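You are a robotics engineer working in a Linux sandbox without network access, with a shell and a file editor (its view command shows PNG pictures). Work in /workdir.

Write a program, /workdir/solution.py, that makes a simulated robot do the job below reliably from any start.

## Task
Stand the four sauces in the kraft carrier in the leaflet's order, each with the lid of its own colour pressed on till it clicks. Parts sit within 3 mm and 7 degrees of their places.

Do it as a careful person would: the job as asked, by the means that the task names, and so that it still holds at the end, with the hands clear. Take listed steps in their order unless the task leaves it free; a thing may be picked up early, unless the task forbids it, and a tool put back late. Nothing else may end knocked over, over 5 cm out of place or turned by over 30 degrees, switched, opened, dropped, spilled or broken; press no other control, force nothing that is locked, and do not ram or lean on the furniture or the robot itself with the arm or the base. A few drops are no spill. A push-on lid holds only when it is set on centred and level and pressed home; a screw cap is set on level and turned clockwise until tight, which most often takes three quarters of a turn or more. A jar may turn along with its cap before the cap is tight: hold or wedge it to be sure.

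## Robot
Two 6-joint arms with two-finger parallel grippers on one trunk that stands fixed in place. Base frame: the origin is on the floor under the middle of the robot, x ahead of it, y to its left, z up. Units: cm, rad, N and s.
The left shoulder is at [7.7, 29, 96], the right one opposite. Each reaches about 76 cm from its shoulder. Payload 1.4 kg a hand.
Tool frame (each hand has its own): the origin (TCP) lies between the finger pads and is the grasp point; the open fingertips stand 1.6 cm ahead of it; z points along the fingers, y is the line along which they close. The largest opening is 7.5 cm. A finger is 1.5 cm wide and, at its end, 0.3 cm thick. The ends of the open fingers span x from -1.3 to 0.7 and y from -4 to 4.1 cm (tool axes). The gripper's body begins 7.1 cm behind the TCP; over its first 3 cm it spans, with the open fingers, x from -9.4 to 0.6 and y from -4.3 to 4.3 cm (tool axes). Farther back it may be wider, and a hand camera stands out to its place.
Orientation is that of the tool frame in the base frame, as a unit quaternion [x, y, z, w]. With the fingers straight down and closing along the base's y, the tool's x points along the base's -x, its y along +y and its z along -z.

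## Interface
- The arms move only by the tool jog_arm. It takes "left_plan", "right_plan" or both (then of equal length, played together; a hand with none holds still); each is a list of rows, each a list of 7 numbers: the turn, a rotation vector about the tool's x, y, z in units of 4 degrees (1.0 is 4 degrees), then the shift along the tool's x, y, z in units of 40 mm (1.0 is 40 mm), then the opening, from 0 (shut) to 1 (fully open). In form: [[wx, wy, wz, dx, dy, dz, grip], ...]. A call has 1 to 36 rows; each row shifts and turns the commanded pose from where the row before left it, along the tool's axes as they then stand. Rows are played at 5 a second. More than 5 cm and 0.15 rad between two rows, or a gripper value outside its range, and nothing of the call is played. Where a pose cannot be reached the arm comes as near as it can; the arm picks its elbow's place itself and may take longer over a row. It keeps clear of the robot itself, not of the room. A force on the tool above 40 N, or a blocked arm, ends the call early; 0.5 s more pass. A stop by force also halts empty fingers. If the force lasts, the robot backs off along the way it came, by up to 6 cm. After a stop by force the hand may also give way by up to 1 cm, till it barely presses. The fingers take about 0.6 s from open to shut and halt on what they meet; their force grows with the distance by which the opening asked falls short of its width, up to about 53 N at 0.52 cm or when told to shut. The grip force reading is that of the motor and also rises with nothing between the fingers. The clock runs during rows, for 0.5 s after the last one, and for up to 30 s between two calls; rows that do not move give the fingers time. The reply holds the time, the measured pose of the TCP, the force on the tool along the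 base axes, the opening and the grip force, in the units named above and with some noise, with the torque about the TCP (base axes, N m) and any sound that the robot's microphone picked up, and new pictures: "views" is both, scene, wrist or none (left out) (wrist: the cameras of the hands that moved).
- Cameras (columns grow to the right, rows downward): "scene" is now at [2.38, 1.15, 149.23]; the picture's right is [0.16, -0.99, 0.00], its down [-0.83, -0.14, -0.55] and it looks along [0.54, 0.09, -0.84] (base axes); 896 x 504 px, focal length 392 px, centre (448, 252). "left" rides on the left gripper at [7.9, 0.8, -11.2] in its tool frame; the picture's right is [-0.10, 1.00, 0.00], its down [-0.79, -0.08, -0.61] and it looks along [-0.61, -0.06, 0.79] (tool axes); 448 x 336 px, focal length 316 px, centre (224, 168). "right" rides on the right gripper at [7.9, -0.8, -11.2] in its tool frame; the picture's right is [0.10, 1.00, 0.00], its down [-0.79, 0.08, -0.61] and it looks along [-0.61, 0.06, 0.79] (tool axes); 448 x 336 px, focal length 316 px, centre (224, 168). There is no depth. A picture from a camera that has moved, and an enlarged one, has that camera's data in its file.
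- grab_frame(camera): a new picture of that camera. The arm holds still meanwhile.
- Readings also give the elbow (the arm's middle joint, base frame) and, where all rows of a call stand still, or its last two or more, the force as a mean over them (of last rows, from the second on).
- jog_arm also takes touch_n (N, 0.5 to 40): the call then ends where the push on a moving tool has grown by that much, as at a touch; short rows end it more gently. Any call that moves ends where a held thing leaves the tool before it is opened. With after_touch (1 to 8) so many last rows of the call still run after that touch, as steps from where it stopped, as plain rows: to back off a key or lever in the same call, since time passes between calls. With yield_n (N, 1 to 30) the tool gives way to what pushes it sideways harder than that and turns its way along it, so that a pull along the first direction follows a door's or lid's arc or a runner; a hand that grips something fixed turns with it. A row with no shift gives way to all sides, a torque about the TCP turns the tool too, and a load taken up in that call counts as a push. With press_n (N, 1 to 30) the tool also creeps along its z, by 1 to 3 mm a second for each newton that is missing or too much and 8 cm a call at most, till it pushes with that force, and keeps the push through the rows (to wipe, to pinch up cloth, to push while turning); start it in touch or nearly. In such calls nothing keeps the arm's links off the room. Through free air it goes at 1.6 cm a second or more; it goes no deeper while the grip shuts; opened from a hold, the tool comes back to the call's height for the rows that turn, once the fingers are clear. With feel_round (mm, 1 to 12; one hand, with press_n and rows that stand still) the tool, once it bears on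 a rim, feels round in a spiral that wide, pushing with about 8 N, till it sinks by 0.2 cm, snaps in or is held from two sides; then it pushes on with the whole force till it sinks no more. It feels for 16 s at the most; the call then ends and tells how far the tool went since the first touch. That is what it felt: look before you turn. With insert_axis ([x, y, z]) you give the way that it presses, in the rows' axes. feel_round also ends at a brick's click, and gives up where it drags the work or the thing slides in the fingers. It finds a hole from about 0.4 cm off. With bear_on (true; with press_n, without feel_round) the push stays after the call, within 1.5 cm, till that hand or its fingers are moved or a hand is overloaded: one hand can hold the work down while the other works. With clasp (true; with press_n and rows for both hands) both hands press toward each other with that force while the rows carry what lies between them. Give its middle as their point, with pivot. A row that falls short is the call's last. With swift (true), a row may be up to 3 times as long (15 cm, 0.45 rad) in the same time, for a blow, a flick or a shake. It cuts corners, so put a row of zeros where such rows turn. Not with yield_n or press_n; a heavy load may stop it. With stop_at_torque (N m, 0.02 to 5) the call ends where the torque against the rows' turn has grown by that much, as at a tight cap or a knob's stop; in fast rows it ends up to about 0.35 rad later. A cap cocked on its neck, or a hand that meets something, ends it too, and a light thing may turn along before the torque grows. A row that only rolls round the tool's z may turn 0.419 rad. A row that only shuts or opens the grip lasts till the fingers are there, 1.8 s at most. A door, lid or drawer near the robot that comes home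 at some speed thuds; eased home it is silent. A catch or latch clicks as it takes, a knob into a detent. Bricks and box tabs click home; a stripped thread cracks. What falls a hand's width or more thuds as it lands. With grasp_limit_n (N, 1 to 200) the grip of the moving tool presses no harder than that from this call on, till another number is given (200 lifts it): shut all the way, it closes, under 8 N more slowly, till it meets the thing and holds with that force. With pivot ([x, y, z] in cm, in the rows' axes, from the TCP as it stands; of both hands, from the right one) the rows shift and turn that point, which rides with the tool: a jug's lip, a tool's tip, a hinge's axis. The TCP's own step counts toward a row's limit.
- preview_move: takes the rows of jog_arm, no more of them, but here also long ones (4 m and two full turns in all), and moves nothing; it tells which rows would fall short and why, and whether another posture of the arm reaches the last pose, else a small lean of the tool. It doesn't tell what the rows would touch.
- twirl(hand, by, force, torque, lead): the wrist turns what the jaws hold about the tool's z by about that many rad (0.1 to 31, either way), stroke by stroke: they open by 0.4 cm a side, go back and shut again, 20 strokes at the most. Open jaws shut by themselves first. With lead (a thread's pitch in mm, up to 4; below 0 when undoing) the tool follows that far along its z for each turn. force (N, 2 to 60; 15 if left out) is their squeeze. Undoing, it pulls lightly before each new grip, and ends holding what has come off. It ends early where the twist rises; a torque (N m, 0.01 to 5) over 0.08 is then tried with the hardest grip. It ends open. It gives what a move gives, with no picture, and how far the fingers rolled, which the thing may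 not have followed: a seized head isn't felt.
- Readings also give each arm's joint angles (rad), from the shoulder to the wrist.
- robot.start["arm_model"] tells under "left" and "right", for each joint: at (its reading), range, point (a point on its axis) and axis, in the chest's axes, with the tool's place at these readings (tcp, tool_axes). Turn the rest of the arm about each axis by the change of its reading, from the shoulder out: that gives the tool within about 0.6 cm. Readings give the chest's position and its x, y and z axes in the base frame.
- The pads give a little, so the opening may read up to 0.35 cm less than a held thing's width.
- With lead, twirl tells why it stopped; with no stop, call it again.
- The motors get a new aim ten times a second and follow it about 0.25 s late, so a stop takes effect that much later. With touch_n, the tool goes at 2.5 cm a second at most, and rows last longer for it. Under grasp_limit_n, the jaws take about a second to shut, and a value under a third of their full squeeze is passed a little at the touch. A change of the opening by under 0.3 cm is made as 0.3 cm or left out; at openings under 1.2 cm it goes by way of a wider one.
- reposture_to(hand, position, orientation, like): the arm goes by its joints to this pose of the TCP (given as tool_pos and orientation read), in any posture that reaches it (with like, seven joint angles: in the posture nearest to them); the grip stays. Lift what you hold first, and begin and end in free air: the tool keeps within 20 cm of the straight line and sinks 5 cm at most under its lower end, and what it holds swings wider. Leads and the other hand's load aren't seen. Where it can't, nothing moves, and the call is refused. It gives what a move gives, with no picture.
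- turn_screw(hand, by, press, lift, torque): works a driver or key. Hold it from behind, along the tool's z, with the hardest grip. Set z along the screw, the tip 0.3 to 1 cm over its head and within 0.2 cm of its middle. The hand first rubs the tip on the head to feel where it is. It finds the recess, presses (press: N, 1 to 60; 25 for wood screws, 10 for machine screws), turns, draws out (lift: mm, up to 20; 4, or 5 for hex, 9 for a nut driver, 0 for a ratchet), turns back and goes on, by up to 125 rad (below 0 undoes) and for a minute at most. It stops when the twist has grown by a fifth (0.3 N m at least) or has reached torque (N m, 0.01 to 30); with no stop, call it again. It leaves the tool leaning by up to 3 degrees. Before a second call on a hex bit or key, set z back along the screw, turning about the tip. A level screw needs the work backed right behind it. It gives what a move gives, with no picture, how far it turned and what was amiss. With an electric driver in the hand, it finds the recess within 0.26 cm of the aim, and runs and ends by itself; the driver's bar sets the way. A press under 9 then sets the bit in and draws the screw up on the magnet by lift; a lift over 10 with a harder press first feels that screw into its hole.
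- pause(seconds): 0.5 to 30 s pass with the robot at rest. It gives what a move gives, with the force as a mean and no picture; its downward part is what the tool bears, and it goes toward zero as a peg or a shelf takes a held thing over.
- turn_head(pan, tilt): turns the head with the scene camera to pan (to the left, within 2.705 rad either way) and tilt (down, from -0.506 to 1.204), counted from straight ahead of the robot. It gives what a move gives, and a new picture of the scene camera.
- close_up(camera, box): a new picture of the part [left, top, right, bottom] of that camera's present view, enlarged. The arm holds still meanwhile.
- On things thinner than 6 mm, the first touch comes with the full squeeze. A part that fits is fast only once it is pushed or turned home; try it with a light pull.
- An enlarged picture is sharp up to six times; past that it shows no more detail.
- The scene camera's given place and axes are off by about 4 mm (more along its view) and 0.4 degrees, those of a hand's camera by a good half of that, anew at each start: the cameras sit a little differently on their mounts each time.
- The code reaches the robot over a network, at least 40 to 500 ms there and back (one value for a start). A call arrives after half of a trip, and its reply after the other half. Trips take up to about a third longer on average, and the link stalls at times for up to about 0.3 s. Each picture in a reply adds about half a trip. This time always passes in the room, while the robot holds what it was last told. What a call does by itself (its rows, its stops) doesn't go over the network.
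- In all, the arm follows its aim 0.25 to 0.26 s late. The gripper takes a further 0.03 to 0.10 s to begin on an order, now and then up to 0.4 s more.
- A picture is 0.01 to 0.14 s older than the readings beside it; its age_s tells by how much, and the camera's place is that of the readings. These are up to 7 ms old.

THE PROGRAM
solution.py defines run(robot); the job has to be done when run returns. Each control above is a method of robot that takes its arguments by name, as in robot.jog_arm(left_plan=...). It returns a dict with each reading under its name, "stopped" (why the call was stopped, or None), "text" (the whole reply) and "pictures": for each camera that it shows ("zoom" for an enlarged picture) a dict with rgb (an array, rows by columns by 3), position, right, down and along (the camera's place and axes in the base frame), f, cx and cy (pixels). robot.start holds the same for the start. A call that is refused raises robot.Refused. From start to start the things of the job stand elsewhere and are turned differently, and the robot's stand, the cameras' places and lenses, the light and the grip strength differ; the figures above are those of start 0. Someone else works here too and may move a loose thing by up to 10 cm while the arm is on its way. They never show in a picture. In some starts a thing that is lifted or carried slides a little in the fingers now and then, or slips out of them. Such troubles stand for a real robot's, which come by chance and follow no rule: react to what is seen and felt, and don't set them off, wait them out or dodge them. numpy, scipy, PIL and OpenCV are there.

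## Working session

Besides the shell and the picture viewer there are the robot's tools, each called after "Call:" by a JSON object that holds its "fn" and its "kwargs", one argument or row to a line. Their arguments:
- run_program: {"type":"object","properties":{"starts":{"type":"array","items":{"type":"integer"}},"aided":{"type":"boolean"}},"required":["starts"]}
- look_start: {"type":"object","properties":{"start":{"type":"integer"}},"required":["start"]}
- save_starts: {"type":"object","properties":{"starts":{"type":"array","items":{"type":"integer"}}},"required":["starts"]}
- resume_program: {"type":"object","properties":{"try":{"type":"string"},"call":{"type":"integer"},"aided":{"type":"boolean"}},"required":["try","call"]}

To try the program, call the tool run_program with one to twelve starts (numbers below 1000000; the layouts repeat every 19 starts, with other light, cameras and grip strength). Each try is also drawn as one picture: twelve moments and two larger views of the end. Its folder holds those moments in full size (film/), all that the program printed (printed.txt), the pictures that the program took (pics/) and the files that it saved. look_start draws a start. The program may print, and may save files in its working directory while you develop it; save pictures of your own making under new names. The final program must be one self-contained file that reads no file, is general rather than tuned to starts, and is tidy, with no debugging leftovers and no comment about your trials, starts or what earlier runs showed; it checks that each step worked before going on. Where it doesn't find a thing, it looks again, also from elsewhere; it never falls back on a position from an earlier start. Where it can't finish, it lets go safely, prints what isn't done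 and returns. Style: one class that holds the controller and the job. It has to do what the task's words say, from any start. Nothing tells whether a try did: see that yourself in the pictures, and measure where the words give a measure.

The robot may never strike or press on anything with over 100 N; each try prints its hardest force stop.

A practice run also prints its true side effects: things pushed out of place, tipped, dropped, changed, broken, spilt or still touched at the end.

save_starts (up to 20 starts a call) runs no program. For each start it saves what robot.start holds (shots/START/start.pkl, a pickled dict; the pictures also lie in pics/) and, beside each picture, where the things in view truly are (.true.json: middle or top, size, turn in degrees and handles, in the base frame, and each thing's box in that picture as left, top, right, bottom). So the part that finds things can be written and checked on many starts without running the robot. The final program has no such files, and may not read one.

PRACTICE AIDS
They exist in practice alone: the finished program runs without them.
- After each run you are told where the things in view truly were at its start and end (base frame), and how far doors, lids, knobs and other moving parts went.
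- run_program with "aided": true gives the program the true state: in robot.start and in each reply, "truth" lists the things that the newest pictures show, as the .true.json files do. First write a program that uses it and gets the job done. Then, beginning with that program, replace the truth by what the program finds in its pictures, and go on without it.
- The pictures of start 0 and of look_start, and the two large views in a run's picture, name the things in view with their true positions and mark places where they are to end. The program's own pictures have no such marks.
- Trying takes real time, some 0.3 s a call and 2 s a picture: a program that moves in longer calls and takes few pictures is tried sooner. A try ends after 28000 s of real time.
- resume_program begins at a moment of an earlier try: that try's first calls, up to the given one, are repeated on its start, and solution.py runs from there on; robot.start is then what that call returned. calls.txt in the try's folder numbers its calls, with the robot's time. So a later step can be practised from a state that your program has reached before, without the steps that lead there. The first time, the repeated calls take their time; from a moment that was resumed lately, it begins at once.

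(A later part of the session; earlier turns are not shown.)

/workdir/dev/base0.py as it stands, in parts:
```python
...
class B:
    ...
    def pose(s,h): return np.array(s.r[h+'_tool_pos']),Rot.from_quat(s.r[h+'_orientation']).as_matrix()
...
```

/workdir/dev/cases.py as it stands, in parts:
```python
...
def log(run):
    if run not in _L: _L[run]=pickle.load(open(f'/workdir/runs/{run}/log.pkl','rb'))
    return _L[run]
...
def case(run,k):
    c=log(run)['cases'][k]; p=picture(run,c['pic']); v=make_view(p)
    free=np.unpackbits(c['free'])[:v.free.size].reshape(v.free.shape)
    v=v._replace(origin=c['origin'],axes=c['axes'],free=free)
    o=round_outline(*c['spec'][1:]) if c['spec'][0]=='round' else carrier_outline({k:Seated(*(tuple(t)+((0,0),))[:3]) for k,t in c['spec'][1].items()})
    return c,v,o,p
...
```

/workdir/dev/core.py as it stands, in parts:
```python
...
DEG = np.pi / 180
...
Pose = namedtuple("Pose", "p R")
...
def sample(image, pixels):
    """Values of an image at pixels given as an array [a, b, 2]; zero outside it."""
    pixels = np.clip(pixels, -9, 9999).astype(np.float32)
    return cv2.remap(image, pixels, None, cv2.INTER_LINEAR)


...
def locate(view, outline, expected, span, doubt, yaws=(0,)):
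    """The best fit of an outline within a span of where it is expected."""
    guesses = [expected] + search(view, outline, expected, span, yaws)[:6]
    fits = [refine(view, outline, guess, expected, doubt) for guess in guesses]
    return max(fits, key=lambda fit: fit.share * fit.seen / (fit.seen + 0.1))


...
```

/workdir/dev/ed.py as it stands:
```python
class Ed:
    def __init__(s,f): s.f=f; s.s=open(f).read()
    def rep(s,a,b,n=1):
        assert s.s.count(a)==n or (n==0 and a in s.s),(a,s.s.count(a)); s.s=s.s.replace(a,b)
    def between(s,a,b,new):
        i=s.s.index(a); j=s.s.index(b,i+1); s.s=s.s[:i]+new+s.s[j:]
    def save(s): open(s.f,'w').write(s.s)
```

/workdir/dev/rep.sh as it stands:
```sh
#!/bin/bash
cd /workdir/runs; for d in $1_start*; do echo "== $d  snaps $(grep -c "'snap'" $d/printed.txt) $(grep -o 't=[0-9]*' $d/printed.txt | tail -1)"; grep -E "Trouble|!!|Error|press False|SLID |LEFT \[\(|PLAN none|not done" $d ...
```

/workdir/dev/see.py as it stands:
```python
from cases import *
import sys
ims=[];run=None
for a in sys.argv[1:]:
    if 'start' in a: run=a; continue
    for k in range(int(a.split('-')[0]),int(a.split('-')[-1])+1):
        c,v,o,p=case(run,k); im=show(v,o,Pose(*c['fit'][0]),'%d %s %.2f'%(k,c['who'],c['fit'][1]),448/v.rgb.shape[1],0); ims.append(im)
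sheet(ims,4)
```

Call:
{"fn": "run_program", "kwargs": {
  "starts": [19,20,21,22,23,24,25,26,27,33],
  "aided": true
}}

```text
start 19: the program ran to its end; ended at 397 s after 248 calls; force stops 0; side effects: none; picture: runs/015_start19/film.png
truly, at the start (base frame, cm): kraft cup carrier middle [57.5, -0.3, 77.0], turned -92.0 degrees; red chilli sauce portion middle [53.4, 24.5, 78.1], turned -90.0 degrees; yellow mustard sauce portion middle [45.4, 24.5, 78.1], turned -90.0 degrees; green herb sauce portion middle [53.5, 32.5, 78.1], turned -90.0 degrees; black soy sauce portion middle [45.5, 32.5, 78.1], turned -90.0 degrees; red sauce lid middle [60.2, -23.0, 76.9], turned -101.0 degrees; yellow sauce lid middle [50.8, -29.3, 76.9], turned -101.0 degrees; green sauce lid middle [58.6, -30.9, 76.9], turned -101.0 degrees; black sauce lid middle [52.3, -21.5, 76.9], turned -101.0 degrees; white cup tray middle [49.5, 28.5, 76.4], turned -90.0 degrees; grey lid tray middle [55.5, -26.2, 76.4], turned -101.0 degrees
truly, at the end (base frame, cm): kraft cup carrier middle [39.1, 0.1, 77.0], turned -92.0 degrees; yellow mustard sauce portion middle [39.3, 3.2, 78.0], turned -135.0 degrees; green herb sauce portion middle [39.1, -3.0, 78.0], turned -155.0 degrees; black soy sauce portion middle [38.9, -9.3, 78.0], turned -144.0 degrees; red sauce lid middle [39.4, 9.4, 79.4], turned -59.0 degrees; yellow sauce lid middle [39.3, 3.2, 79.4], turned -44.0 degrees; green sauce lid middle [39.1, -3.0, 79.4], turned -49.0 degrees; black sauce lid middle [38.9, -9.3, 79.4], turned -53.0 degrees; scalloped lunch box right front flap middle [37.2, -58.7, 89.9], turned to 82.6 degrees (shut 0.0, open 90.0); scalloped lunch box front wall middle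 [46.3, -55.2, 91.3], turned to 71.9 degrees (shut 0.0, open 90.0); scalloped lunch box right wall middle [36.5, -62.9, 84.5], turned to 69.4 degrees (shut 0.0, open 90.0); scalloped lunch box middle [46.5, -60.3, 82.0], turned -178.0 degrees; scalloped lunch box left front flap middle [55.7, -57.9, 90.0], turned to 82.5 degrees (shut 0.0, open 90.0); white cup tray middle [49.5, 28.5, 76.4], turned -90.0 degrees; scalloped lunch box left wall middle [56.8, -62.1, 84.5], turned to 69.0 degrees (shut 0.0, open 90.0); grey lid tray middle [55.5, -25.1, 76.4], turned -103.0 degrees
truly, parts that move: scalloped lunch box front wall turns from 0 (shut) to 90 (open) degrees: 71.9 at the start, 71.9 to 71.9 on the way, 71.9 at the end; scalloped lunch box left front flap turns from 0 (shut) to 90 (open) degrees: 82.5 at the start, 82.5 to 82.5 on the way, 82.5 at the end; scalloped lunch box left wall turns from 0 (shut) to 90 (open) degrees: 69 at the start, 69 to 69 on the way, 69 at the end; scalloped lunch box right wall turns from 0 (shut) to 90 (open) degrees: 69.4 at the start, 69.4 to 69.4 on the way, 69.4 at the end; box blank right back flap turns from 0 (shut) to 90 (open) degrees: 0 at the start, 0 to 0 on the way, 0 at the end; scalloped lunch box left back flap turns from 0 (shut) to 90 (open) degrees: 77.5 at the start, 77.5 to 77.5 on the way, 77.5 at the end; scalloped lunch box right front flap turns from 0 (shut) to 90 (open) degrees: 82.6 at the start, 82.6 to 82.6 on the way, 82.6 at the end

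start 20: the program ran to its end; ended at 422 s after 243 calls; force stops 0; side effects: none; picture: runs/015_start20/film.png
truly, at the start (base frame, cm): kraft cup carrier middle [47.6, -1.0, 77.0], turned 29.0 degrees; red chilli sauce portion middle [45.1, 15.0, 78.1], turned -178.0 degrees; yellow mustard sauce portion middle [34.6, 17.9, 78.1], turned -90.0 degrees; green herb sauce portion middle [41.4, 22.0, 78.1], turned 132.0 degrees; black soy sauce portion middle [34.6, 25.9, 78.1], turned -90.0 degrees; red sauce lid middle [47.7, -26.8, 76.9], turned -91.0 degrees; yellow sauce lid middle [39.5, -34.7, 76.9], turned -91.0 degrees; green sauce lid middle [47.5, -34.8, 76.9], turned -91.0 degrees; black sauce lid middle [39.7, -26.7, 76.9], turned -91.0 degrees; white cup tray middle [38.6, 21.9, 76.4], turned -90.0 degrees; grey lid tray middle [43.6, -30.7, 76.4], turned -91.0 degrees
truly, at the end (base frame, cm): kraft cup carrier middle [40.1, -3.3, 77.0], turned 29.0 degrees; red chilli sauce portion middle [48.4, 1.1, 78.0], turned 167.0 degrees; yellow mustard sauce portion middle [42.9, -1.8, 78.0], turned -61.0 degrees; green herb sauce portion middle [37.5, -4.8, 78.0], turned 144.0 degrees; black soy sauce portion middle [32.0, -7.8, 78.0], turned 168.0 degrees; red sauce lid middle [48.4, 1.1, 79.4], turned -66.0 degrees; yellow sauce lid middle [42.9, -1.8, 79.4], turned -43.0 degrees; green sauce lid middle [37.5, -4.8, 79.4], turned -50.0 degrees; black sauce lid middle [32.0, -7.8, 79.4], turned -63.0 degrees; scalloped lunch box front wall middle [36.3, -60.2, 91.3], turned to 71.9 degrees (shut 0.0, open 90.0); scalloped lunch box right front flap middle [27.2, -63.7, 89.9], turned to 82.6 degrees (shut 0.0, open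 90.0); scalloped lunch box right wall middle [26.5, -67.9, 84.5], turned to 69.4 degrees (shut 0.0, open 90.0); scalloped lunch box left front flap middle [45.6, -62.9, 90.0], turned to 82.5 degrees (shut 0.0, open 90.0); grey lid tray middle [43.8, -30.6, 76.4], turned -93.0 degrees; white cup tray middle [38.6, 21.9, 76.4], turned -90.0 degrees; scalloped lunch box left wall middle [46.8, -67.1, 84.5], turned to 69.0 degrees (shut 0.0, open 90.0)
truly, parts that move: scalloped lunch box front wall turns from 0 (shut) to 90 (open) degrees: 71.9 at the start, 71.9 to 71.9 on the way, 71.9 at the end; scalloped lunch box right front flap turns from 0 (shut) to 90 (open) degrees: 82.6 at the start, 82.6 to 82.6 on the way, 82.6 at the end; scalloped lunch box right wall turns from 0 (shut) to 90 (open) degrees: 69.4 at the start, 69.4 to 69.4 on the way, 69.4 at the end; scalloped lunch box left front flap turns from 0 (shut) to 90 (open) degrees: 82.5 at the start, 82.5 to 82.5 on the way, 82.5 at the end; scalloped lunch box left wall turns from 0 (shut) to 90 (open) degrees: 69 at the start, 69 to 69 on the way, 69 at the end

start 21: the program ran to its end; ended at 381 s after 236 calls; force stops 0; side effects: none; picture: runs/015_start21/film.png
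truly, at the start (base frame, cm): kraft cup carrier middle [44.8, 3.2, 77.0], turned -3.0 degrees; red chilli sauce portion middle [41.3, 24.2, 78.1], turned -85.0 degrees; yellow mustard sauce portion middle [33.4, 23.4, 78.1], turned -85.0 degrees; green herb sauce portion middle [40.6, 32.1, 78.1], turned -85.0 degrees; black soy sauce portion middle [32.6, 31.4, 78.1], turned -85.0 degrees; red sauce lid middle [48.9, -23.5, 76.9], turned -94.0 degrees; yellow sauce lid middle [40.4, -30.9, 76.9], turned -94.0 degrees; green sauce lid middle [48.3, -31.5, 76.9], turned -94.0 degrees; black sauce lid middle [41.0, -22.9, 76.9], turned -94.0 degrees; white cup tray middle [37.0, 27.8, 76.4], turned -85.0 degrees; grey lid tray middle [44.7, -27.2, 76.4], turned -94.0 degrees
truly, at the end (base frame, cm): kraft cup carrier middle [38.9, 1.5, 77.0], turned -3.0 degrees; red chilli sauce portion middle [48.2, 1.0, 78.0], turned -109.0 degrees; yellow mustard sauce portion middle [42.1, 1.3, 78.0], turned -110.0 degrees; green herb sauce portion middle [35.9, 1.7, 78.0], turned -118.0 degrees; black soy sauce portion middle [29.6, 2.0, 78.0], turned -125.0 degrees; red sauce lid middle [48.2, 1.0, 79.4], turned -66.0 degrees; yellow sauce lid middle [42.1, 1.3, 79.4], turned -73.0 degrees; green sauce lid middle [35.9, 1.7, 79.4], turned -61.0 degrees; black sauce lid middle [29.6, 2.0, 79.4], turned -83.0 degrees; scalloped lunch box right front flap middle [27.2, -58.7, 89.9], turned to 82.6 degrees (shut 0.0, open 90.0); scalloped lunch box front wall middle [36.3, -55.2, 91.3], turned to 71.9 degrees (shut 0.0, open 90.0); scalloped lunch box right wall middle [26.5, -62.9, 84.5], turned to 69.4 degrees (shut 0.0, open 90.0); scalloped lunch box left front flap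 middle [45.6, -57.9, 90.0], turned to 82.5 degrees (shut 0.0, open 90.0); white cup tray middle [37.0, 27.8, 76.4], turned -85.0 degrees; scalloped lunch box left wall middle [46.8, -62.1, 84.5], turned to 69.0 degrees (shut 0.0, open 90.0); grey lid tray middle [45.3, -26.1, 76.4], turned -95.0 degrees
truly, parts that move: scalloped lunch box right front flap turns from 0 (shut) to 90 (open) degrees: 82.6 at the start, 82.6 to 82.6 on the way, 82.6 at the end; scalloped lunch box front wall turns from 0 (shut) to 90 (open) degrees: 71.9 at the start, 71.9 to 71.9 on the way, 71.9 at the end; scalloped lunch box right wall turns from 0 (shut) to 90 (open) degrees: 69.4 at the start, 69.4 to 69.4 on the way, 69.4 at the end; scalloped lunch box left front flap turns from 0 (shut) to 90 (open) degrees: 82.5 at the start, 82.5 to 82.5 on the way, 82.5 at the end; scalloped lunch box left wall turns from 0 (shut) to 90 (open) degrees: 69 at the start, 69 to 69 on the way, 69 at the end

start 22: the program ran to its end; ended at 454 s after 251 calls; force stops 0; side effects: none; picture: runs/015_start22/film.png
truly, at the start (base frame, cm): kraft cup carrier middle [40.1, -10.4, 77.0], turned 1.0 degrees; red chilli sauce portion middle [43.4, 8.5, 78.1], turned -80.0 degrees; yellow mustard sauce portion middle [35.5, 7.2, 78.1], turned -80.0 degrees; green herb sauce portion middle [41.1, 14.7, 78.1], turned 88.0 degrees; black soy sauce portion middle [34.1, 15.0, 78.1], turned -80.0 degrees; red sauce lid middle [50.4, -39.2, 76.9], turned -108.0 degrees; yellow sauce lid middle [40.3, -44.3, 76.9], turned -108.0 degrees; green sauce lid middle [47.9, -46.8, 76.9], turned -108.0 degrees; black sauce lid middle [42.8, -36.7, 76.9], turned -108.0 degrees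; white cup tray middle [38.8, 11.8, 76.4], turned -80.0 degrees; grey lid tray middle [45.4, -41.8, 76.4], turned -108.0 degrees; scalloped lunch box front wall middle [36.3, -70.2, 91.3], turned to 71.9 degrees (shut 0.0, open 90.0)
truly, at the end (base frame, cm): kraft cup carrier middle [38.6, -7.6, 77.0], turned 30.0 degrees; red chilli sauce portion middle [46.7, -3.0, 78.0], turned -91.0 degrees; yellow mustard sauce portion middle [41.3, -6.1, 78.0], turned -100.0 degrees; green herb sauce portion middle [36.0, -9.1, 78.0], turned 102.0 degrees; black soy sauce portion middle [30.6, -12.2, 78.0], turned -173.0 degrees; red sauce lid middle [46.7, -3.0, 79.4], turned -64.0 degrees; yellow sauce lid middle [41.3, -6.1, 79.4], turned -53.0 degrees; green sauce lid middle [36.0, -9.1, 79.4], turned -56.0 degrees; black sauce lid middle [30.6, -12.2, 79.4], turned -66.0 degrees; scalloped lunch box front wall middle [36.3, -70.2, 91.3], turned to 71.9 degrees (shut 0.0, open 90.0); grey lid tray middle [46.1, -41.5, 76.4], turned -110.0 degrees; scalloped lunch box right front flap middle [27.2, -73.7, 89.9], turned to 82.6 degrees (shut 0.0, open 90.0); scalloped lunch box middle [36.5, -75.3, 82.0], turned -178.0 degrees; white cup tray middle [38.8, 11.8, 76.4], turned -80.0 degrees
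truly, parts that move: scalloped lunch box front wall turns from 0 (shut) to 90 (open) degrees: 71.9 at the start, 71.9 to 71.9 on the way, 71.9 at the end; scalloped lunch box right front flap turns from 0 (shut) to 90 (open) degrees: 82.6 at the start, 82.6 to 82.6 on the way, 82.6 at the end; scalloped lunch box right wall turns from 0 (shut) to 90 (open) degrees: 69.4 at the start, 69.4 to 69.4 on the way, 69.4 at the end; box blank right back flap turns from 0 (shut) to 90 (open) degrees: 0 at the start, 0 to 0 on the way, 0 at the end; fourth folded box blank left back flap turns from 0 (shut) to 90 (open) degrees: 0.5 at the start, 0.5 to 0.5 on the way, 0.5 at the end

start 23: the program ran to its end; ended at 399 s after 261 calls; force stops 0; side effects: none; picture: runs/015_start23/film.png
truly, at the start (base frame, cm): kraft cup carrier middle [43.9, 4.8, 77.0], turned -151.0 degrees; red chilli sauce portion middle [37.1, 30.5, 78.1], turned -86.0 degrees; yellow mustard sauce portion middle [29.2, 30.0, 78.1], turned -86.0 degrees; green herb sauce portion middle [36.6, 38.5, 78.1], turned -86.0 degrees; black soy sauce portion middle [28.6, 38.0, 78.1], turned -86.0 degrees; red sauce lid middle [46.1, -17.7, 76.9], turned -87.0 degrees; yellow sauce lid middle [38.6, -26.2, 76.9], turned -87.0 degrees; green sauce lid middle [46.6, -25.7, 76.9], turned -87.0 degrees; black sauce lid middle [38.1, -18.2, 76.9], turned -87.0 degrees; white cup tray middle [32.9, 34.2, 76.4], turned -86.0 degrees; grey lid tray middle [42.4, -21.9, 76.4], turned -87.0 degrees
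truly, at the end (base frame, cm): kraft cup carrier middle [37.9, 0.4, 77.0], turned -151.0 degrees; red chilli sauce portion middle [46.0, 4.9, 78.0], turned -119.0 degrees; yellow mustard sauce portion middle [40.7, 1.8, 78.0], turned -94.0 degrees; green herb sauce portion middle [35.2, -1.0, 78.0], turned -108.0 degrees; black soy sauce portion middle [29.8, -4.0, 78.0], turned -117.0 degrees; red sauce lid middle [46.0, 4.9, 79.4], turned -61.0 degrees; yellow sauce lid middle [40.7, 1.8, 79.4], turned -49.0 degrees; green sauce lid middle [35.2, -1.0, 79.4], turned -46.0 degrees; black sauce lid middle [29.8, -4.0, 79.4], turned -56.0 degrees; scalloped lunch box front wall middle [31.3, -50.2, 91.3], turned to 71.9 degrees (shut 0.0, open 90.0); scalloped lunch box right front flap middle [22.2, -53.7, 89.9], turned to 82.6 degrees (shut 0.0, open 90.0); scalloped lunch box right wall middle [21.5, -57.9, 84.5], turned to 69.4 degrees (shut 0.0, open 90.0); scalloped lunch box middle [31.5, -55.3, 82.0], turned -178.0 degrees; white cup tray middle [32.9, 34.2, 76.4], turned -86.0 degrees; scalloped lunch box left wall middle [41.8, -57.1, 84.5], turned to 69.0 degrees (shut 0.0, open 90.0); scalloped lunch box back wall middle [31.9, -65.4, 77.0], turned to 57.3 degrees (shut 0.0, open 90.0)
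truly, parts that move: scalloped lunch box right wall turns from 0 (shut) to 90 (open) degrees: 69.4 at the start, 69.4 to 69.4 on the way, 69.4 at the end; scalloped lunch box right skirt turns from 0 (shut) to 90 (open) degrees: 72.9 at the start, 72.9 to 72.9 on the way, 72.9 at the end; scalloped lunch box lid turns from 90 (shut) to -30 (open) degrees: -23.1 at the start, -23.1 to -23.1 on the way, -23.1 at the end; scalloped lunch box front wall turns from 0 (shut) to 90 (open) degrees: 71.9 at the start, 71.9 to 71.9 on the way, 71.9 at the end; scalloped lunch box right front flap turns from 0 (shut) to 90 (open) degrees: 82.6 at the start, 82.6 to 82.6 on the way, 82.6 at the end; scalloped lunch box back wall turns from 0 (shut) to 90 (open) degrees: 57.3 at the start, 57.3 to 57.3 on the way, 57.3 at the end; scalloped lunch box left wall turns from 0 (shut) to 90 (open) degrees: 69 at the start, 69 to 69 on the way, 69 at the end

start 24: the program ran to its end; ended at 402 s after 260 calls; force stops 0; side effects: none; picture: runs/015_start24/film.png
truly, at the start (base frame, cm): kraft cup carrier middle [55.9, -5.2, 77.0], turned -49.0 degrees; red chilli sauce portion middle [47.6, 15.8, 78.1], turned -131.0 degrees; yellow mustard sauce portion middle [37.7, 19.8, 78.1], turned -96.0 degrees; green herb sauce portion middle [46.5, 26.9, 78.1], turned -96.0 degrees; black soy sauce portion middle [38.5, 27.7, 78.1], turned -96.0 degrees; red sauce lid middle [53.4, -25.3, 76.9], turned -94.0 degrees; yellow sauce lid middle [44.8, -32.7, 76.9], turned -94.0 degrees; green sauce lid middle [52.8, -33.3, 76.9], turned -94.0 degrees; black sauce lid middle [45.4, -24.7, 76.9], turned -94.0 degrees; grey lid tray middle [49.1, -29.0,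 76.4], turned -94.0 degrees; white cup tray middle [42.1, 23.3, 76.4], turned -96.0 degrees
truly, at the end (base frame, cm): kraft cup carrier middle [39.4, 1.7, 77.0], turned -49.0 degrees; green herb sauce portion middle [41.5, -0.5, 78.0], turned -126.0 degrees; black soy sauce portion middle [45.6, -5.1, 78.0], turned -128.0 degrees; red sauce lid middle [33.3, 8.7, 79.4], turned -15.0 degrees; yellow sauce lid middle [37.4, 4.0, 79.4], turned -99.0 degrees; green sauce lid middle [41.5, -0.5, 79.4], turned -107.0 degrees; black sauce lid middle [45.6, -5.1, 79.4], turned -114.0 degrees; scalloped lunch box right front flap middle [32.2, -63.7, 89.9], turned to 82.6 degrees (shut 0.0, open 90.0); scalloped lunch box front wall middle [41.3, -60.2, 91.3], turned to 71.9 degrees (shut 0.0, open 90.0); scalloped lunch box right wall middle [31.5, -67.9, 84.5], turned to 69.4 degrees (shut 0.0, open 90.0); scalloped lunch box middle [41.5, -65.3, 82.0], turned -178.0 degrees; scalloped lunch box left front flap middle [50.6, -62.9, 90.0], turned to 82.5 degrees (shut 0.0, open 90.0); white cup tray middle [42.1, 23.3, 76.4], turned -96.0 degrees; grey lid tray middle [49.3, -27.9, 76.4], turned -93.0 degrees; scalloped lunch box left wall middle [51.8, -67.1, 84.5], turned to 69.0 degrees (shut 0.0, open 90.0)
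truly, parts that move: scalloped lunch box right front flap turns from 0 (shut) to 90 (open) degrees: 82.6 at the start, 82.6 to 82.6 on the way, 82.6 at the end; scalloped lunch box front wall turns from 0 (shut) to 90 (open) degrees: 71.9 at the start, 71.9 to 71.9 on the way, 71.9 at the end; scalloped lunch box right wall turns from 0 (shut) to 90 (open) degrees: 69.4 at the start, 69.4 to 69.4 on the way, 69.4 at the end; scalloped lunch box left front flap turns from 0 (shut) to 90 (open) degrees: 82.5 at the start, 82.5 to 82.5 on the way, 82.5 at the end; scalloped lunch box left wall turns from 0 (shut) to 90 (open) degrees: 69 at the start, 69 to 69 on the way, 69 at the end; box blank right back flap turns from 0 (shut) to 90 (open) degrees: 0 at the start, 0 to 0 on the way, 0 at the end

start 25: the program ran to its end; ended at 468 s after 276 calls; force stops 0; side effects: none; picture: runs/015_start25/film.png
truly, at the start (base frame, cm): kraft cup carrier middle [46.6, -6.6, 77.0], turned 161.0 degrees; red chilli sauce portion middle [48.8, 14.0, 78.1], turned -90.0 degrees; yellow mustard sauce portion middle [40.8, 14.0, 78.1], turned -90.0 degrees; green herb sauce portion middle [51.3, 23.9, 78.1], turned 102.0 degrees; black soy sauce portion middle [40.8, 22.0, 78.1], turned -90.0 degrees; red sauce lid middle [55.3, -31.9, 76.9], turned -99.0 degrees; yellow sauce lid middle [46.2, -38.6, 76.9], turned -99.0 degrees; green sauce lid middle [54.1, -39.8, 76.9], turned -99.0 degrees; black sauce lid middle [47.4, -30.7, 76.9], turned -99.0 degrees; scalloped lunch box right front flap middle [32.2, -68.7, 89.9], turned to 82.6 degrees (shut 0.0, open 90.0); scalloped lunch box front wall middle [41.3, -65.2, 91.3], turned to 71.9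 degrees (shut 0.0, open 90.0); scalloped lunch box right wall middle [31.5, -72.9, 84.5], turned to 69.4 degrees (shut 0.0, open 90.0); scalloped lunch box left front flap middle [50.6, -67.9, 90.0], turned to 82.5 degrees (shut 0.0, open 90.0); white cup tray middle [44.8, 18.0, 76.4], turned -90.0 degrees; grey lid tray middle [50.7, -35.3, 76.4], turned -99.0 degrees; scalloped lunch box left wall middle [51.8, -72.1, 84.5], turned to 69.0 degrees (shut 0.0, open 90.0)
truly, at the end (base frame, cm): kraft cup carrier middle [41.4, -5.8, 77.0], turned -138.0 degrees; red chilli sauce portion middle [48.4, 0.4, 78.0], turned -107.0 degrees; yellow mustard sauce portion middle [43.8, -3.7, 78.0], turned -65.0 degrees; green herb sauce portion middle [39.0, -7.8, 78.0], turned 18.0 degrees; black soy sauce portion middle [34.4, -11.9, 78.0], turned 179.0 degrees; red sauce lid middle [48.4, 0.4, 79.4], turned -60.0 degrees; yellow sauce lid middle [43.8, -3.7, 79.4], turned -50.0 degrees; green sauce lid middle [39.0, -7.8, 79.4], turned -50.0 degrees; black sauce lid middle [34.4, -11.9, 79.4], turned -65.0 degrees; scalloped lunch box right front flap middle [32.2, -68.7, 89.9], turned to 82.6 degrees (shut 0.0, open 90.0); scalloped lunch box front wall middle [41.3, -65.2, 91.3], turned to 71.9 degrees (shut 0.0, open 90.0); scalloped lunch box right wall middle [31.5, -72.9, 84.5], turned to 69.4 degrees (shut 0.0, open 90.0); grey lid tray middle [51.1, -34.4, 76.4], turned -99.0 degrees; white cup tray middle [44.8, 18.0, 76.4], turned -90.0 degrees; scalloped lunch box left wall middle [51.8, -72.1, 84.5], turned to 69.0 degrees (shut 0.0, open 90.0)
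truly, parts that move: scalloped lunch box right front flap turns from 0 (shut) to 90 (open) degrees: 82.6 at the start, 82.6 to 82.6 on the way, 82.6 at the end; scalloped lunch box front wall turns from 0 (shut) to 90 (open) degrees: 71.9 at the start, 71.9 to 71.9 on the way, 71.9 at the end; scalloped lunch box right wall turns from 0 (shut) to 90 (open) degrees: 69.4 at the start, 69.4 to 69.4 on the way, 69.4 at the end; scalloped lunch box left front flap turns from 0 (shut) to 90 (open) degrees: 82.5 at the start, 82.5 to 82.5 on the way, 82.5 at the end; scalloped lunch box left wall turns from 0 (shut) to 90 (open) degrees: 69 at the start, 69 to 69 on the way, 69 at the end; box blank right back flap turns from 0 (shut) to 90 (open) degrees: 0 at the start, 0 to 0 on the way, 0 at the end; order box back wall turns from 0 (shut) to 90 (open) degrees: 90.7 at the start, 90.7 to 90.7 on the way, 90.7 at the end

start 26: the program ran to its end; ended at 411 s after 255 calls; force stops 0; side effects: none; picture: runs/015_start26/film.png
truly, at the start (base frame, cm): kraft cup carrier middle [55.3, -2.3, 77.0], turned -16.0 degrees; red chilli sauce portion middle [47.2, 19.2, 78.1], turned -105.0 degrees; yellow mustard sauce portion middle [40.8, 19.0, 78.1], turned -90.0 degrees; green herb sauce portion middle [51.5, 28.9, 78.1], turned 83.0 degrees; black soy sauce portion middle [40.8, 27.0, 78.1], turned -90.0 degrees; red sauce lid middle [53.9, -28.2, 76.9], turned -95.0 degrees; yellow sauce lid middle [45.2, -35.5, 76.9], turned -95.0 degrees; green sauce lid middle [53.2, -36.1, 76.9], turned -95.0 degrees; black sauce lid middle [45.9, -27.5, 76.9], turned -95.0 degrees; scalloped lunch box right front flap middle [32.2, -63.7,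 89.9], turned to 82.6 degrees (shut 0.0, open 90.0); scalloped lunch box front wall middle [41.3, -60.2, 91.3], turned to 71.9 degrees (shut 0.0, open 90.0); scalloped lunch box right wall middle [31.5, -67.9, 84.5], turned to 69.4 degrees (shut 0.0, open 90.0); scalloped lunch box left front flap middle [50.6, -62.9, 90.0], turned to 82.5 degrees (shut 0.0, open 90.0); white cup tray middle [44.8, 23.0, 76.4], turned -90.0 degrees; scalloped lunch box left wall middle [51.8, -67.1, 84.5], turned to 69.0 degrees (shut 0.0, open 90.0); grey lid tray middle [49.5, -31.8, 76.4], turned -95.0 degrees
truly, at the end (base frame, cm): kraft cup carrier middle [40.9, -4.7, 77.0], turned 45.0 degrees; red chilli sauce portion middle [47.6, 2.0, 78.0], turned -124.0 degrees; yellow mustard sauce portion middle [43.2, -2.4, 78.0], turned -173.0 degrees; green herb sauce portion middle [38.8, -6.9, 78.0], turned -10.0 degrees; black soy sauce portion middle [34.4, -11.4, 78.0], turned 171.0 degrees; red sauce lid middle [47.6, 2.0, 79.4], turned -59.0 degrees; yellow sauce lid middle [43.2, -2.4, 79.4], turned -48.0 degrees; green sauce lid middle [38.8, -6.9, 79.4], turned -51.0 degrees; black sauce lid middle [34.4, -11.4, 79.4], turned -66.0 degrees; scalloped lunch box right front flap middle [32.2, -63.7, 89.9], turned to 82.6 degrees (shut 0.0, open 90.0); scalloped lunch box front wall middle [41.3, -60.2, 91.3], turned to 71.9 degrees (shut 0.0, open 90.0); scalloped lunch box right wall middle [31.5, -67.9, 84.5], turned to 69.4 degrees (shut 0.0, open 90.0); scalloped lunch box left front flap middle [50.6, -62.9, 90.0], turned to 82.5 degrees (shut 0.0, open 90.0); grey lid tray middle [49.6, -31.3, 76.4], turned -96.0 degrees; white cup tray middle [44.8, 23.0, 76.4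], turned -90.0 degrees; scalloped lunch box left wall middle [51.8, -67.1, 84.5], turned to 69.0 degrees (shut 0.0, open 90.0)
truly, parts that move: scalloped lunch box right front flap turns from 0 (shut) to 90 (open) degrees: 82.6 at the start, 82.6 to 82.6 on the way, 82.6 at the end; scalloped lunch box front wall turns from 0 (shut) to 90 (open) degrees: 71.9 at the start, 71.9 to 71.9 on the way, 71.9 at the end; scalloped lunch box right wall turns from 0 (shut) to 90 (open) degrees: 69.4 at the start, 69.4 to 69.4 on the way, 69.4 at the end; scalloped lunch box left front flap turns from 0 (shut) to 90 (open) degrees: 82.5 at the start, 82.5 to 82.5 on the way, 82.5 at the end; scalloped lunch box left wall turns from 0 (shut) to 90 (open) degrees: 69 at the start, 69 to 69 on the way, 69 at the end; box blank right back flap turns from 0 (shut) to 90 (open) degrees: 0 at the start, 0 to 0 on the way, 0 at the end; order box back wall turns from 0 (shut) to 90 (open) degrees: 90.7 at the start, 90.7 to 90.7 on the way, 90.7 at the end

start 27: the program ran to its end; ended at 364 s after 238 calls; force stops 0; side effects: none; picture: runs/015_start27/film.png
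truly, at the start (base frame, cm): kraft cup carrier middle [41.8, 1.2, 77.0], turned -167.0 degrees; red chilli sauce portion middle [40.5, 22.7, 78.1], turned 17.0 degrees; yellow mustard sauce portion middle [30.4, 21.7, 78.1], turned -94.0 degrees; green herb sauce portion middle [38.8, 29.2, 78.1], turned -94.0 degrees; black soy sauce portion middle [30.9, 29.7, 78.1], turned -94.0 degrees; red sauce lid middle [45.0, -23.2, 76.9], turned -100.0 degrees; yellow sauce lid middle [35.8, -29.7, 76.9], turned -100.0 degrees; green sauce lid middle [43.6, -31.1, 76.9], turned -100.0 degrees; black sauce lid middle [37.2, -21.8, 76.9], turned -100.0 degrees; white cup tray middle [34.6, 25.5, 76.4], turned -94.0 degrees; grey lid tray middle [40.4, -26.4, 76.4], turned -100.0 degrees
truly, at the end (base frame, cm): kraft cup carrier middle [39.2, -0.3, 77.0], turned -167.0 degrees; red chilli sauce portion middle [48.3, 1.8, 78.0], turned 8.0 degrees; yellow mustard sauce portion middle [42.3, 0.4, 78.0], turned -99.0 degrees; green herb sauce portion middle [36.3, -1.0, 78.0], turned -111.0 degrees; black soy sauce portion middle [30.2, -2.3, 78.0], turned -119.0 degrees; red sauce lid middle [48.3, 1.8, 79.4], turned -71.0 degrees; yellow sauce lid middle [42.3, 0.4, 79.4], turned -60.0 degrees; green sauce lid middle [36.3, -1.0, 79.4], turned -53.0 degrees; black sauce lid middle [30.2, -2.3, 79.4], turned -64.0 degrees; scalloped lunch box front wall middle [31.3, -55.2, 91.3], turned to 71.9 degrees (shut 0.0, open 90.0); scalloped lunch box right front flap middle [22.2, -58.7, 89.9], turned to 82.6 degrees (shut 0.0, open 90.0); scalloped lunch box right wall middle [21.5, -62.9, 84.5], turned to 69.4 degrees (shut 0.0, open 90.0); scalloped lunch box left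 wall middle [41.8, -62.1, 84.5], turned to 69.0 degrees (shut 0.0, open 90.0); white cup tray middle [34.6, 25.5, 76.4], turned -94.0 degrees; grey lid tray middle [40.4, -26.7, 76.4], turned -100.0 degrees; scalloped lunch box back wall middle [31.9, -70.4, 77.0], turned to 57.3 degrees (shut 0.0, open 90.0)
truly, parts that move: scalloped lunch box front wall turns from 0 (shut) to 90 (open) degrees: 71.9 at the start, 71.9 to 71.9 on the way, 71.9 at the end; scalloped lunch box right front flap turns from 0 (shut) to 90 (open) degrees: 82.6 at the start, 82.6 to 82.6 on the way, 82.6 at the end; scalloped lunch box right wall turns from 0 (shut) to 90 (open) degrees: 69.4 at the start, 69.4 to 69.4 on the way, 69.4 at the end; scalloped lunch box back wall turns from 0 (shut) to 90 (open) degrees: 57.3 at the start, 57.3 to 57.3 on the way, 57.3 at the end; scalloped lunch box left wall turns from 0 (shut) to 90 (open) degrees: 69 at the start, 69 to 69 on the way, 69 at the end

start 33: the program ran to its end; ended at 451 s after 241 calls; force stops 0; side effects: none; picture: runs/015_start33/film.png
truly, at the start (base frame, cm): kraft cup carrier middle [42.1, 2.8, 77.0], turned 23.0 degrees; red chilli sauce portion middle [42.8, 22.1, 78.1], turned 173.0 degrees; yellow mustard sauce portion middle [34.6, 20.8, 78.1], turned -96.0 degrees; green herb sauce portion middle [43.3, 28.0, 78.1], turned -96.0 degrees; black soy sauce portion middle [35.4, 28.8, 78.1], turned -96.0 degrees; red sauce lid middle [48.7, -25.3, 76.9], turned -92.0 degrees; yellow sauce lid middle [40.4, -33.0, 76.9], turned -92.0 degrees; green sauce lid middle [48.4, -33.3, 76.9], turned -92.0 degrees; black sauce lid middle [40.7, -25.0, 76.9], turned -92.0 degrees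; grey lid tray middle [44.5, -29.2, 76.4], turned -92.0 degrees; white cup tray middle [39.0, 24.4, 76.4], turned -96.0 degrees
truly, at the end (base frame, cm): kraft cup carrier middle [37.8, -1.2, 77.0], turned 23.0 degrees; red chilli sauce portion middle [46.3, 2.5, 78.0], turned -160.0 degrees; yellow mustard sauce portion middle [40.6, 0.0, 78.0], turned -87.0 degrees; green herb sauce portion middle [34.9, -2.4, 78.0], turned -93.0 degrees; black soy sauce portion middle [29.3, -4.7, 78.0], turned -98.0 degrees; red sauce lid middle [46.3, 2.5, 79.4], turned -55.0 degrees; yellow sauce lid middle [40.6, 0.0, 79.4], turned -37.0 degrees; green sauce lid middle [34.9, -2.4, 79.4], turned -40.0 degrees; black sauce lid middle [29.3, -4.7, 79.4], turned -52.0 degrees; scalloped lunch box front wall middle [36.3, -60.2, 91.3], turned to 71.9 degrees (shut 0.0, open 90.0); scalloped lunch box right front flap middle [27.2, -63.7, 89.9], turned to 82.6 degrees (shut 0.0, open 90.0); scalloped lunch box right wall middle [26.5, -67.9, 84.5], turned to 69.4 degrees (shut 0.0, open 90.0); white cup tray middle [39.0, 24.4, 76.4], turned -96.0 degrees; grey lid tray middle [44.7, -28.9, 76.4], turned -92.0 degrees; rubber stamp middle [60.5, -54.5, 79.9], turned -82.0 degrees
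truly, parts that move: scalloped lunch box right front flap turns from 0 (shut) to 90 (open) degrees: 82.6 at the start, 82.6 to 82.6 on the way, 82.6 at the end; scalloped lunch box right wall turns from 0 (shut) to 90 (open) degrees: 69.4 at the start, 69.4 to 69.4 on the way, 69.4 at the end; scalloped lunch box front wall turns from 0 (shut) to 90 (open) degrees: 71.9 at the start, 71.9 to 71.9 on the way, 71.9 at the end; scalloped lunch box left wall turns from 0 (shut) to 90 (open) degrees: 69 at the start, 69 to 69 on the way, 69 at the end; box blank right back flap turns from 0 (shut) to 90 (open) degrees: 0 at the start, 0 to 0 on the way, 0 at the end
```

```bash
cd /workdir/dev; ./rep.sh 015
```

```text
== 015_start19  snaps 4 t=397
== 015_start20  snaps 4 t=421
== 015_start21  snaps 4 t=380
== 015_start22  snaps 4 t=453
   SLID [-0.34  0.19  0.48] [ 0.56 -1.21 -0.39]
== 015_start23  snaps 4 t=399
Trouble: the yellow cup is not where it was
== 015_start24  snaps 4 t=401
Trouble: the carrier has been moved
== 015_start25  snaps 4 t=468
Trouble: the green cup is not where it was
== 015_start26  snaps 4 t=411
== 015_start27  snaps 4 t=363
== 015_start33  snaps 4 t=450
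   SLID [0.14 0.   0.1 ] [ 2.13  0.1  -0.33]
```

```bash
cd /workdir/dev; for s in 22 33; do echo == $s; grep -vE "^ *$|drive" ../runs/015_start$s/printed.txt | grep -B9 -A12 "SLID " | cut -c1-150; done
```

```text
== 22
   TRUE carrier [38.4, -7.5, 77.0] 31.0 0 
PLAN cup left lean 20 [0, 0] [43.39  8.11 79.94] [46.56 -3.12 79.7 ]
 [40] sight_thing c29 share 1.00 seen 1.00 dp [ 0.56 -0.03  0.28] dw [ 3.25 -3.5   0.  ]
 [41] sight_thing c31 share 0.60 seen 1.00 dp [-0.17 -0.06  0.2 ] dw [-0.01 -0.2   0.  ]
   nudge 1 [0.22 0.03 1.74] -> [-0.1   0.06  1.57]
 [42] sight_thing c34 share 0.42 seen 1.00 dp [-0.23  0.09  0.13] dw [ 0.26  0.35 -0.  ]
   grip left 0 10 -> 4.31 10.7
 [43] ~sight_held c36 share 0.44 seen 1.00 dp [-0.04 -0.02 -0.02] dw [-0.77 -0.31 -0.  ]
 [45] ~sight_held c39 share 0.31 seen 1.00 dp [ 0.21  0.16 -0.01] dw [0.56 0.05 0.  ]
   SLID [-0.34  0.19  0.48] [ 0.56 -1.21 -0.39]
 [51] ~sight_carrier c39 share 0.75 seen 0.33 dp [ 0.12 -0.55  0.04] dw [-0.94 -0.08 -1.55]
 [52] sight_carrier c39 share 0.84 seen 0.31 dp [ 0.11 -0.54  0.01] dw [-1.72 -0.73 -1.78]
 [53] ~sight_carrier c39 share 0.44 seen 0.53 dp [ 0.02 -0.02 -0.04] dw [-0.39  0.2  -0.32]
 [54] ~sight_carrier c39 share 0.74 seen 0.23 dp [-0.02 -0.01 -0.04] dw [-0.72  0.09 -0.47]
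   off [0.03 0.41 4.86] lean 0.9 F [-8.8, 8.9, -0.5]
 [55] ~sight_held c41 share 0.54 seen 1.00 dp [-0.01 -0.01  0.  ] dw [ 0.48  0.42 -0.  ]
 [61] ~sight_carrier c41 share 0.93 seen 0.29 dp [-0.02 -0.05  0.04] dw [ 0.17 -0.06  0.03]
   off [0.07 0.11 2.56] lean 0.3 F [0.2, 0.8, 1.0]
   nudge 2 [0.07 0.11 2.56] -> [-0.07 -0.03  2.34]
 [62] ~sight_held c45 share 0.54 seen 1.00 dp [0.01 0.   0.  ] dw [ 0.1  0.4 -0. ]
 [68] ~sight_carrier c45 share 0.89 seen 0.20 dp [ 0.08 -0.11 -0.02] dw [ 0.27  0.08 -0.67]
   off [-0.2   0.22  0.21] lean 0.7 F [1.4, 0.0, 6.3]
== 33
   TRUE carrier [37.7, -1.2, 77.0] 23.0 0 red_cup -0.07,-0.01,z78.0 t0 | yellow_cup 0.08,0.06,z78.0 t0 | green_cup 0.01,-0.10,z78.0 t0
PLAN cup left lean 10 [0, 45] [35.71 28.98 80.08] [29.74 -4.49 79.7 ]
 [121] sight_thing c97 share 0.97 seen 1.00 dp [ 0.31  0.15 -0.09] dw [-0.45 -1.51  0.  ]
 [122] sight_thing c99 share 0.99 seen 1.00 dp [-0.14  0.02  0.06] dw [-0.15  0.3  -0.  ]
   nudge 0 [ 0.08 -0.05  1.92] -> [ 0.08 -0.05  1.92]
 [123] sight_thing c101 share 0.99 seen 1.00 dp [-0.02  0.04 -0.  ] dw [-0.02 -0.04 -0.  ]
   grip left 0 10 -> 4.38 8.2
 [124] ~sight_held c103 share 0.22 seen 1.00 dp [0.05 0.17 0.04] dw [-0.48 -0.53  0.  ]
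 [126] ~sight_held c106 share 0.92 seen 1.00 dp [-0.12  0.02 -0.12] dw [-2.1   0.48  0.  ]
   SLID [0.14 0.   0.1 ] [ 2.13  0.1  -0.33]
 [127] ~sight_carrier c106 share 0.09 seen 0.42 dp [-0.03 -0.01 -0.05] dw [-0.04  0.01 -0.22]
 [128] sight_carrier c106 share 0.86 seen 0.39 dp [-0.93 -1.07  0.25] dw [-2.26  0.6   3.22]
 [129] ~sight_carrier c106 share 0.64 seen 0.29 dp [ 0.24  0.11 -0.09] dw [-0.71  0.22 -0.08]
 [130] ~sight_carrier c106 share 0.50 seen 0.36 dp [ 0.02 -0.01  0.01] dw [ 0.45  0.39 -0.07]
   off [0.65 1.35 4.68] lean 0.2 F [-4.9, 8.7, -1.2]
 [131] ~sight_held c108 share 0.96 seen 1.00 dp [-0.01  0.    0.01] dw [-0.44 -0.06 -0.  ]
 [132] ~sight_carrier c108 share 0.88 seen 0.37 dp [-0.15  0.    0.07] dw [-0.09 -0.16  0.03]
   off [ 0.32 -0.12  2.55] lean 0.7 F [-3.5, 6.7, -0.9]
   nudge 1 [ 0.32 -0.12  2.55] -> [-0.06  0.02  2.55]
 [133] ~sight_held c111 share 0.97 seen 1.00 dp [ 0.03 -0.   -0.01] dw [-0.08  0.24  0.  ]
 [134] ~sight_carrier c111 share 0.95 seen 0.31 dp [ 0.01 -0.06 -0.09] dw [-0.38  0.07  0.01]
   off [-0.04  0.11  0.02] lean 0.4 F [0.3, -0.1, 4.9]
```

```bash
cd /workdir/dev; python3 see.py 015_start22 40-43 45 55 62 015_start33 124
```

```text
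(no output)
```

View /workdir/pics/a.png

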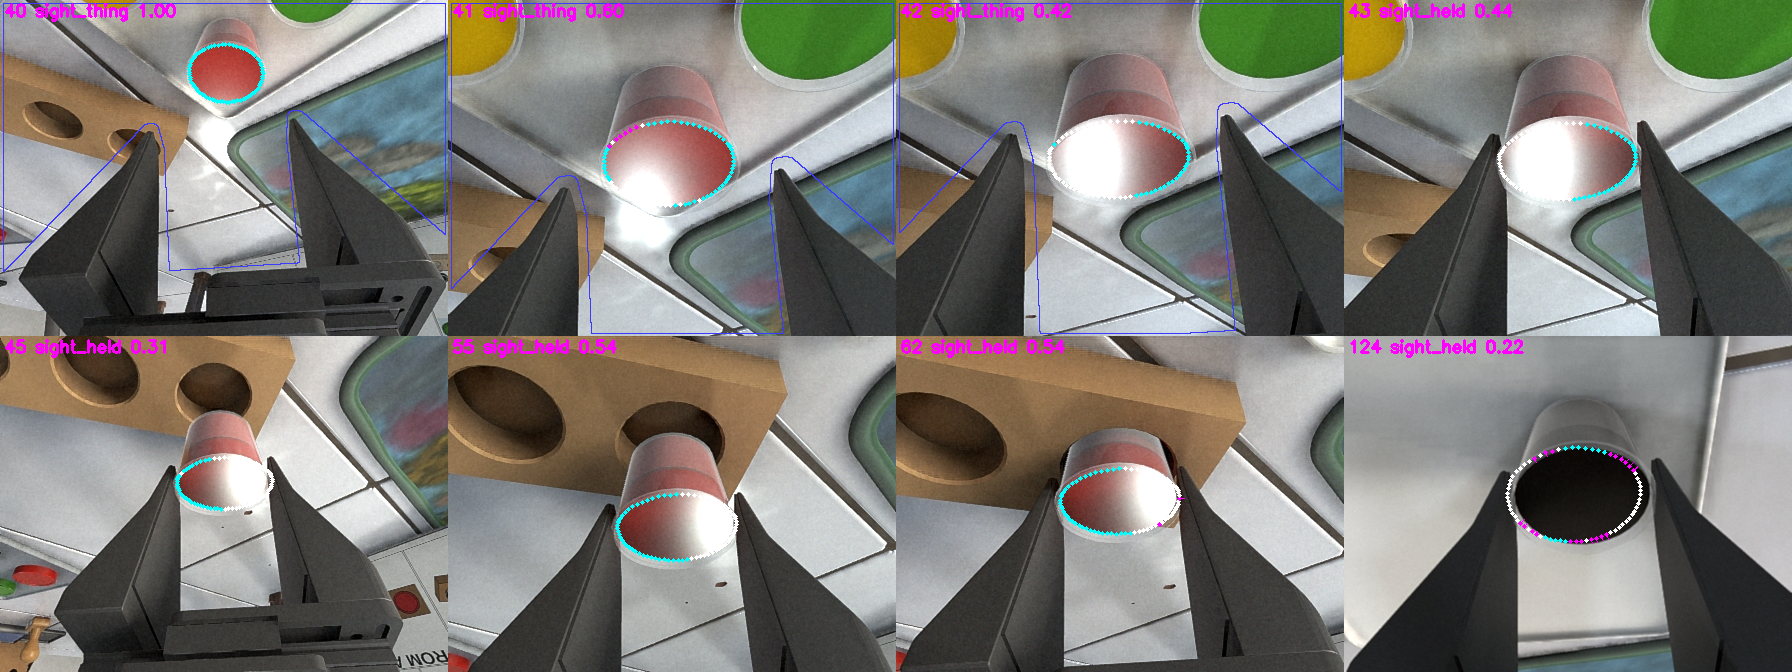

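```bash
cd /workdir/dev; cat > t36.py <<'EOF'
import core, sys
from cases import *
from multiprocessing import Pool
MODE=None
def fe(view, pixels, normals, tints, reach):
    steps = np.arange(-np.ceil(reach) - 2, np.ceil(reach) + 2.1, 0.5)
    line = pixels[:, None] + steps[:, None] * normals[:, None]
    across = np.c_[-normals[:, 1], normals[:, 0]][:, None]
    shades = sum(sample(view.shades, line + k * across) for k in (-2, -1, 0, 1, 2)) / 5
    slopes = -gaussian_filter1d(shades, 1.8, axis=1, order=1)
    fall = np.sum(slopes * tints[:, None, :3], axis=2)
    if MODE[0]=='e': fall=np.maximum(fall,np.linalg.norm(slopes,axis=2)*MODE[1])
    if MODE[0]=='g':
        gl=shades[:,:3].min(axis=2).mean(axis=1,keepdims=True)>np.log(MODE[2]+0.15)
        fall=np.maximum(fall,slopes.mean(axis=2)*MODE[1]*gl)
    merit = fall * sample(view.free, line) / (1 + (steps / (1.5 * reach)) ** 2)
    rows, k = np.arange(len(pixels)), merit[:, 4:-4].argmax(axis=1) + 4
    before, peak, after = fall[rows, k - 1], fall[rows, k], fall[rows, k + 1]
    fine = np.clip(0.5 * (before - after) / np.minimum(before - 2 * peak + after, -1e-9), -1, 1)
    sharp = (peak > 0.01) & (peak >= np.maximum(before, after))
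    return steps[k] + 0.5 * fine, sharp
core.find_edges=fe
MODES=[('n',),('e',0.15),('e',0.3),('g',1,0.8),('g',1,1.0),('g',2,1.0),('g',1,1.1)]
def one(run):
    global MODE
    C=log(run)['cases']; groups=[]; lastpic=-9; prev=None
    for k,c in enumerate(C):
        if c['who']=='sight_thing': prev=None
        if c['who']=='sight_held' and c['spec'][1]=='squeezed cup':
            if prev is None: groups.append([]); prev=1
            groups[-1].append(k)
    out=[]
    for g in groups:
        if len(g)<3: continue
        cs=[case(run,k) for k in g]; res=[]
        ref=np.median([(c['fit'][0][0]-v.origin)@v.axes for c,v,o,p in cs],axis=0)
        for MODE in MODES:
            P=[];S=[]
            for c,v,o,p in cs:
                e=Pose(v.origin+v.axes@ref,c['fit'][0][1])
                f=locate(v,o,e,0.8,(0.5,0.5,3*DEG,0.001)); P.append((f.pose.p-v.origin)@v.axes); S.append(f.share)
            P=np.array(P); res.append((np.linalg.norm(P-np.median(P,axis=0),axis=1).max(),min(S),np.linalg.norm(np.median(P,axis=0))))
        out.append((run,g[0],res))
    return out
runs=[d.split('/')[-1] for d in sorted(glob.glob('/workdir/runs/01[345]_start*'))]
with Pool(8) as P: R=sum(P.map(one,runs),[])
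A=np.array([r[2] for r in R]); print(A.shape)
for i,m in enumerate(MODES): print(m,'spread pct50/90/max',np.percentile(A[:,i,0],[50,90,100]),'minshare 0/5/20',np.percentile(A[:,i,1],[0,5,20]),'dist shift',(A[:,i,2]-A[:,0,2]).mean().round(3))
for r in R:
    if r[2][0][1]<0.7: print(r[0],r[1],' '.join('%.2f/%.2f'%x[:2] for x in r[2]))
EOF
python3 t36.py
```

```text
(83, 7, 3)
('n',) spread pct50/90/max [0.05 0.17 1.17] minshare 0/5/20 [0.46 0.54 0.75] dist shift 0.0
('e', 0.15) spread pct50/90/max [0.06 0.59 0.8 ] minshare 0/5/20 [0.53 0.63 0.73] dist shift -0.048
('e', 0.3) spread pct50/90/max [0.06 0.65 0.76] minshare 0/5/20 [0.57 0.64 0.74] dist shift -0.073
('g', 1, 0.8) spread pct50/90/max [0.05 0.16 1.06] minshare 0/5/20 [0.57 0.62 0.79] dist shift -0.005
('g', 1, 1.0) spread pct50/90/max [0.05 0.17 0.99] minshare 0/5/20 [0.58 0.63 0.78] dist shift -0.007
('g', 2, 1.0) spread pct50/90/max [0.05 0.17 1.01] minshare 0/5/20 [0.58 0.64 0.79] dist shift -0.005
('g', 1, 1.1) spread pct50/90/max [0.05 0.16 0.98] minshare 0/5/20 [0.56 0.64 0.76] dist shift -0.006
013_start11 82 0.05/0.64 0.33/0.69 0.33/0.72 0.04/0.81 0.05/0.75 0.05/0.75 0.05/0.69
013_start11 119 1.17/0.56 0.36/0.60 0.37/0.62 0.54/0.62 0.55/0.58 0.50/0.61 0.55/0.58
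014_start14 100 0.15/0.61 0.38/0.71 0.36/0.74 0.14/0.76 0.15/0.75 0.15/0.75 0.15/0.75
014_start15 61 0.15/0.56 0.39/0.64 0.32/0.74 0.09/0.68 0.41/0.72 0.41/0.74 0.07/0.65
014_start15 105 0.12/0.68 0.11/0.78 0.68/0.68 0.08/0.85 0.12/0.81 0.12/0.81 0.10/0.81
014_start17 43 0.85/0.49 0.28/0.58 0.24/0.57 0.19/0.60 0.19/0.58 0.19/0.58 0.17/0.56
014_start18 46 0.95/0.61 0.44/0.75 0.26/0.69 0.91/0.68 0.94/0.69 0.94/0.69 0.94/0.67
015_start20 43 0.07/0.64 0.68/0.72 0.65/0.69 0.07/0.68 0.07/0.64 0.07/0.64 0.07/0.64
015_start21 43 1.07/0.53 0.59/0.68 0.65/0.68 0.94/0.68 0.99/0.60 1.01/0.65 0.98/0.64
015_start22 43 0.42/0.46 0.26/0.53 0.52/0.64 0.17/0.62 0.16/0.64 0.15/0.65 0.18/0.62
015_start25 53 0.36/0.54 0.59/0.62 0.58/0.69 0.04/0.58 0.28/0.62 0.16/0.64 0.14/0.57
015_start27 43 0.20/0.51 0.80/0.62 0.76/0.62 1.06/0.57 0.20/0.61 0.20/0.61 0.19/0.64
015_start27 72 0.03/0.65 0.05/0.65 0.68/0.68 0.03/0.60 0.04/0.64 0.03/0.64 0.03/0.65
```

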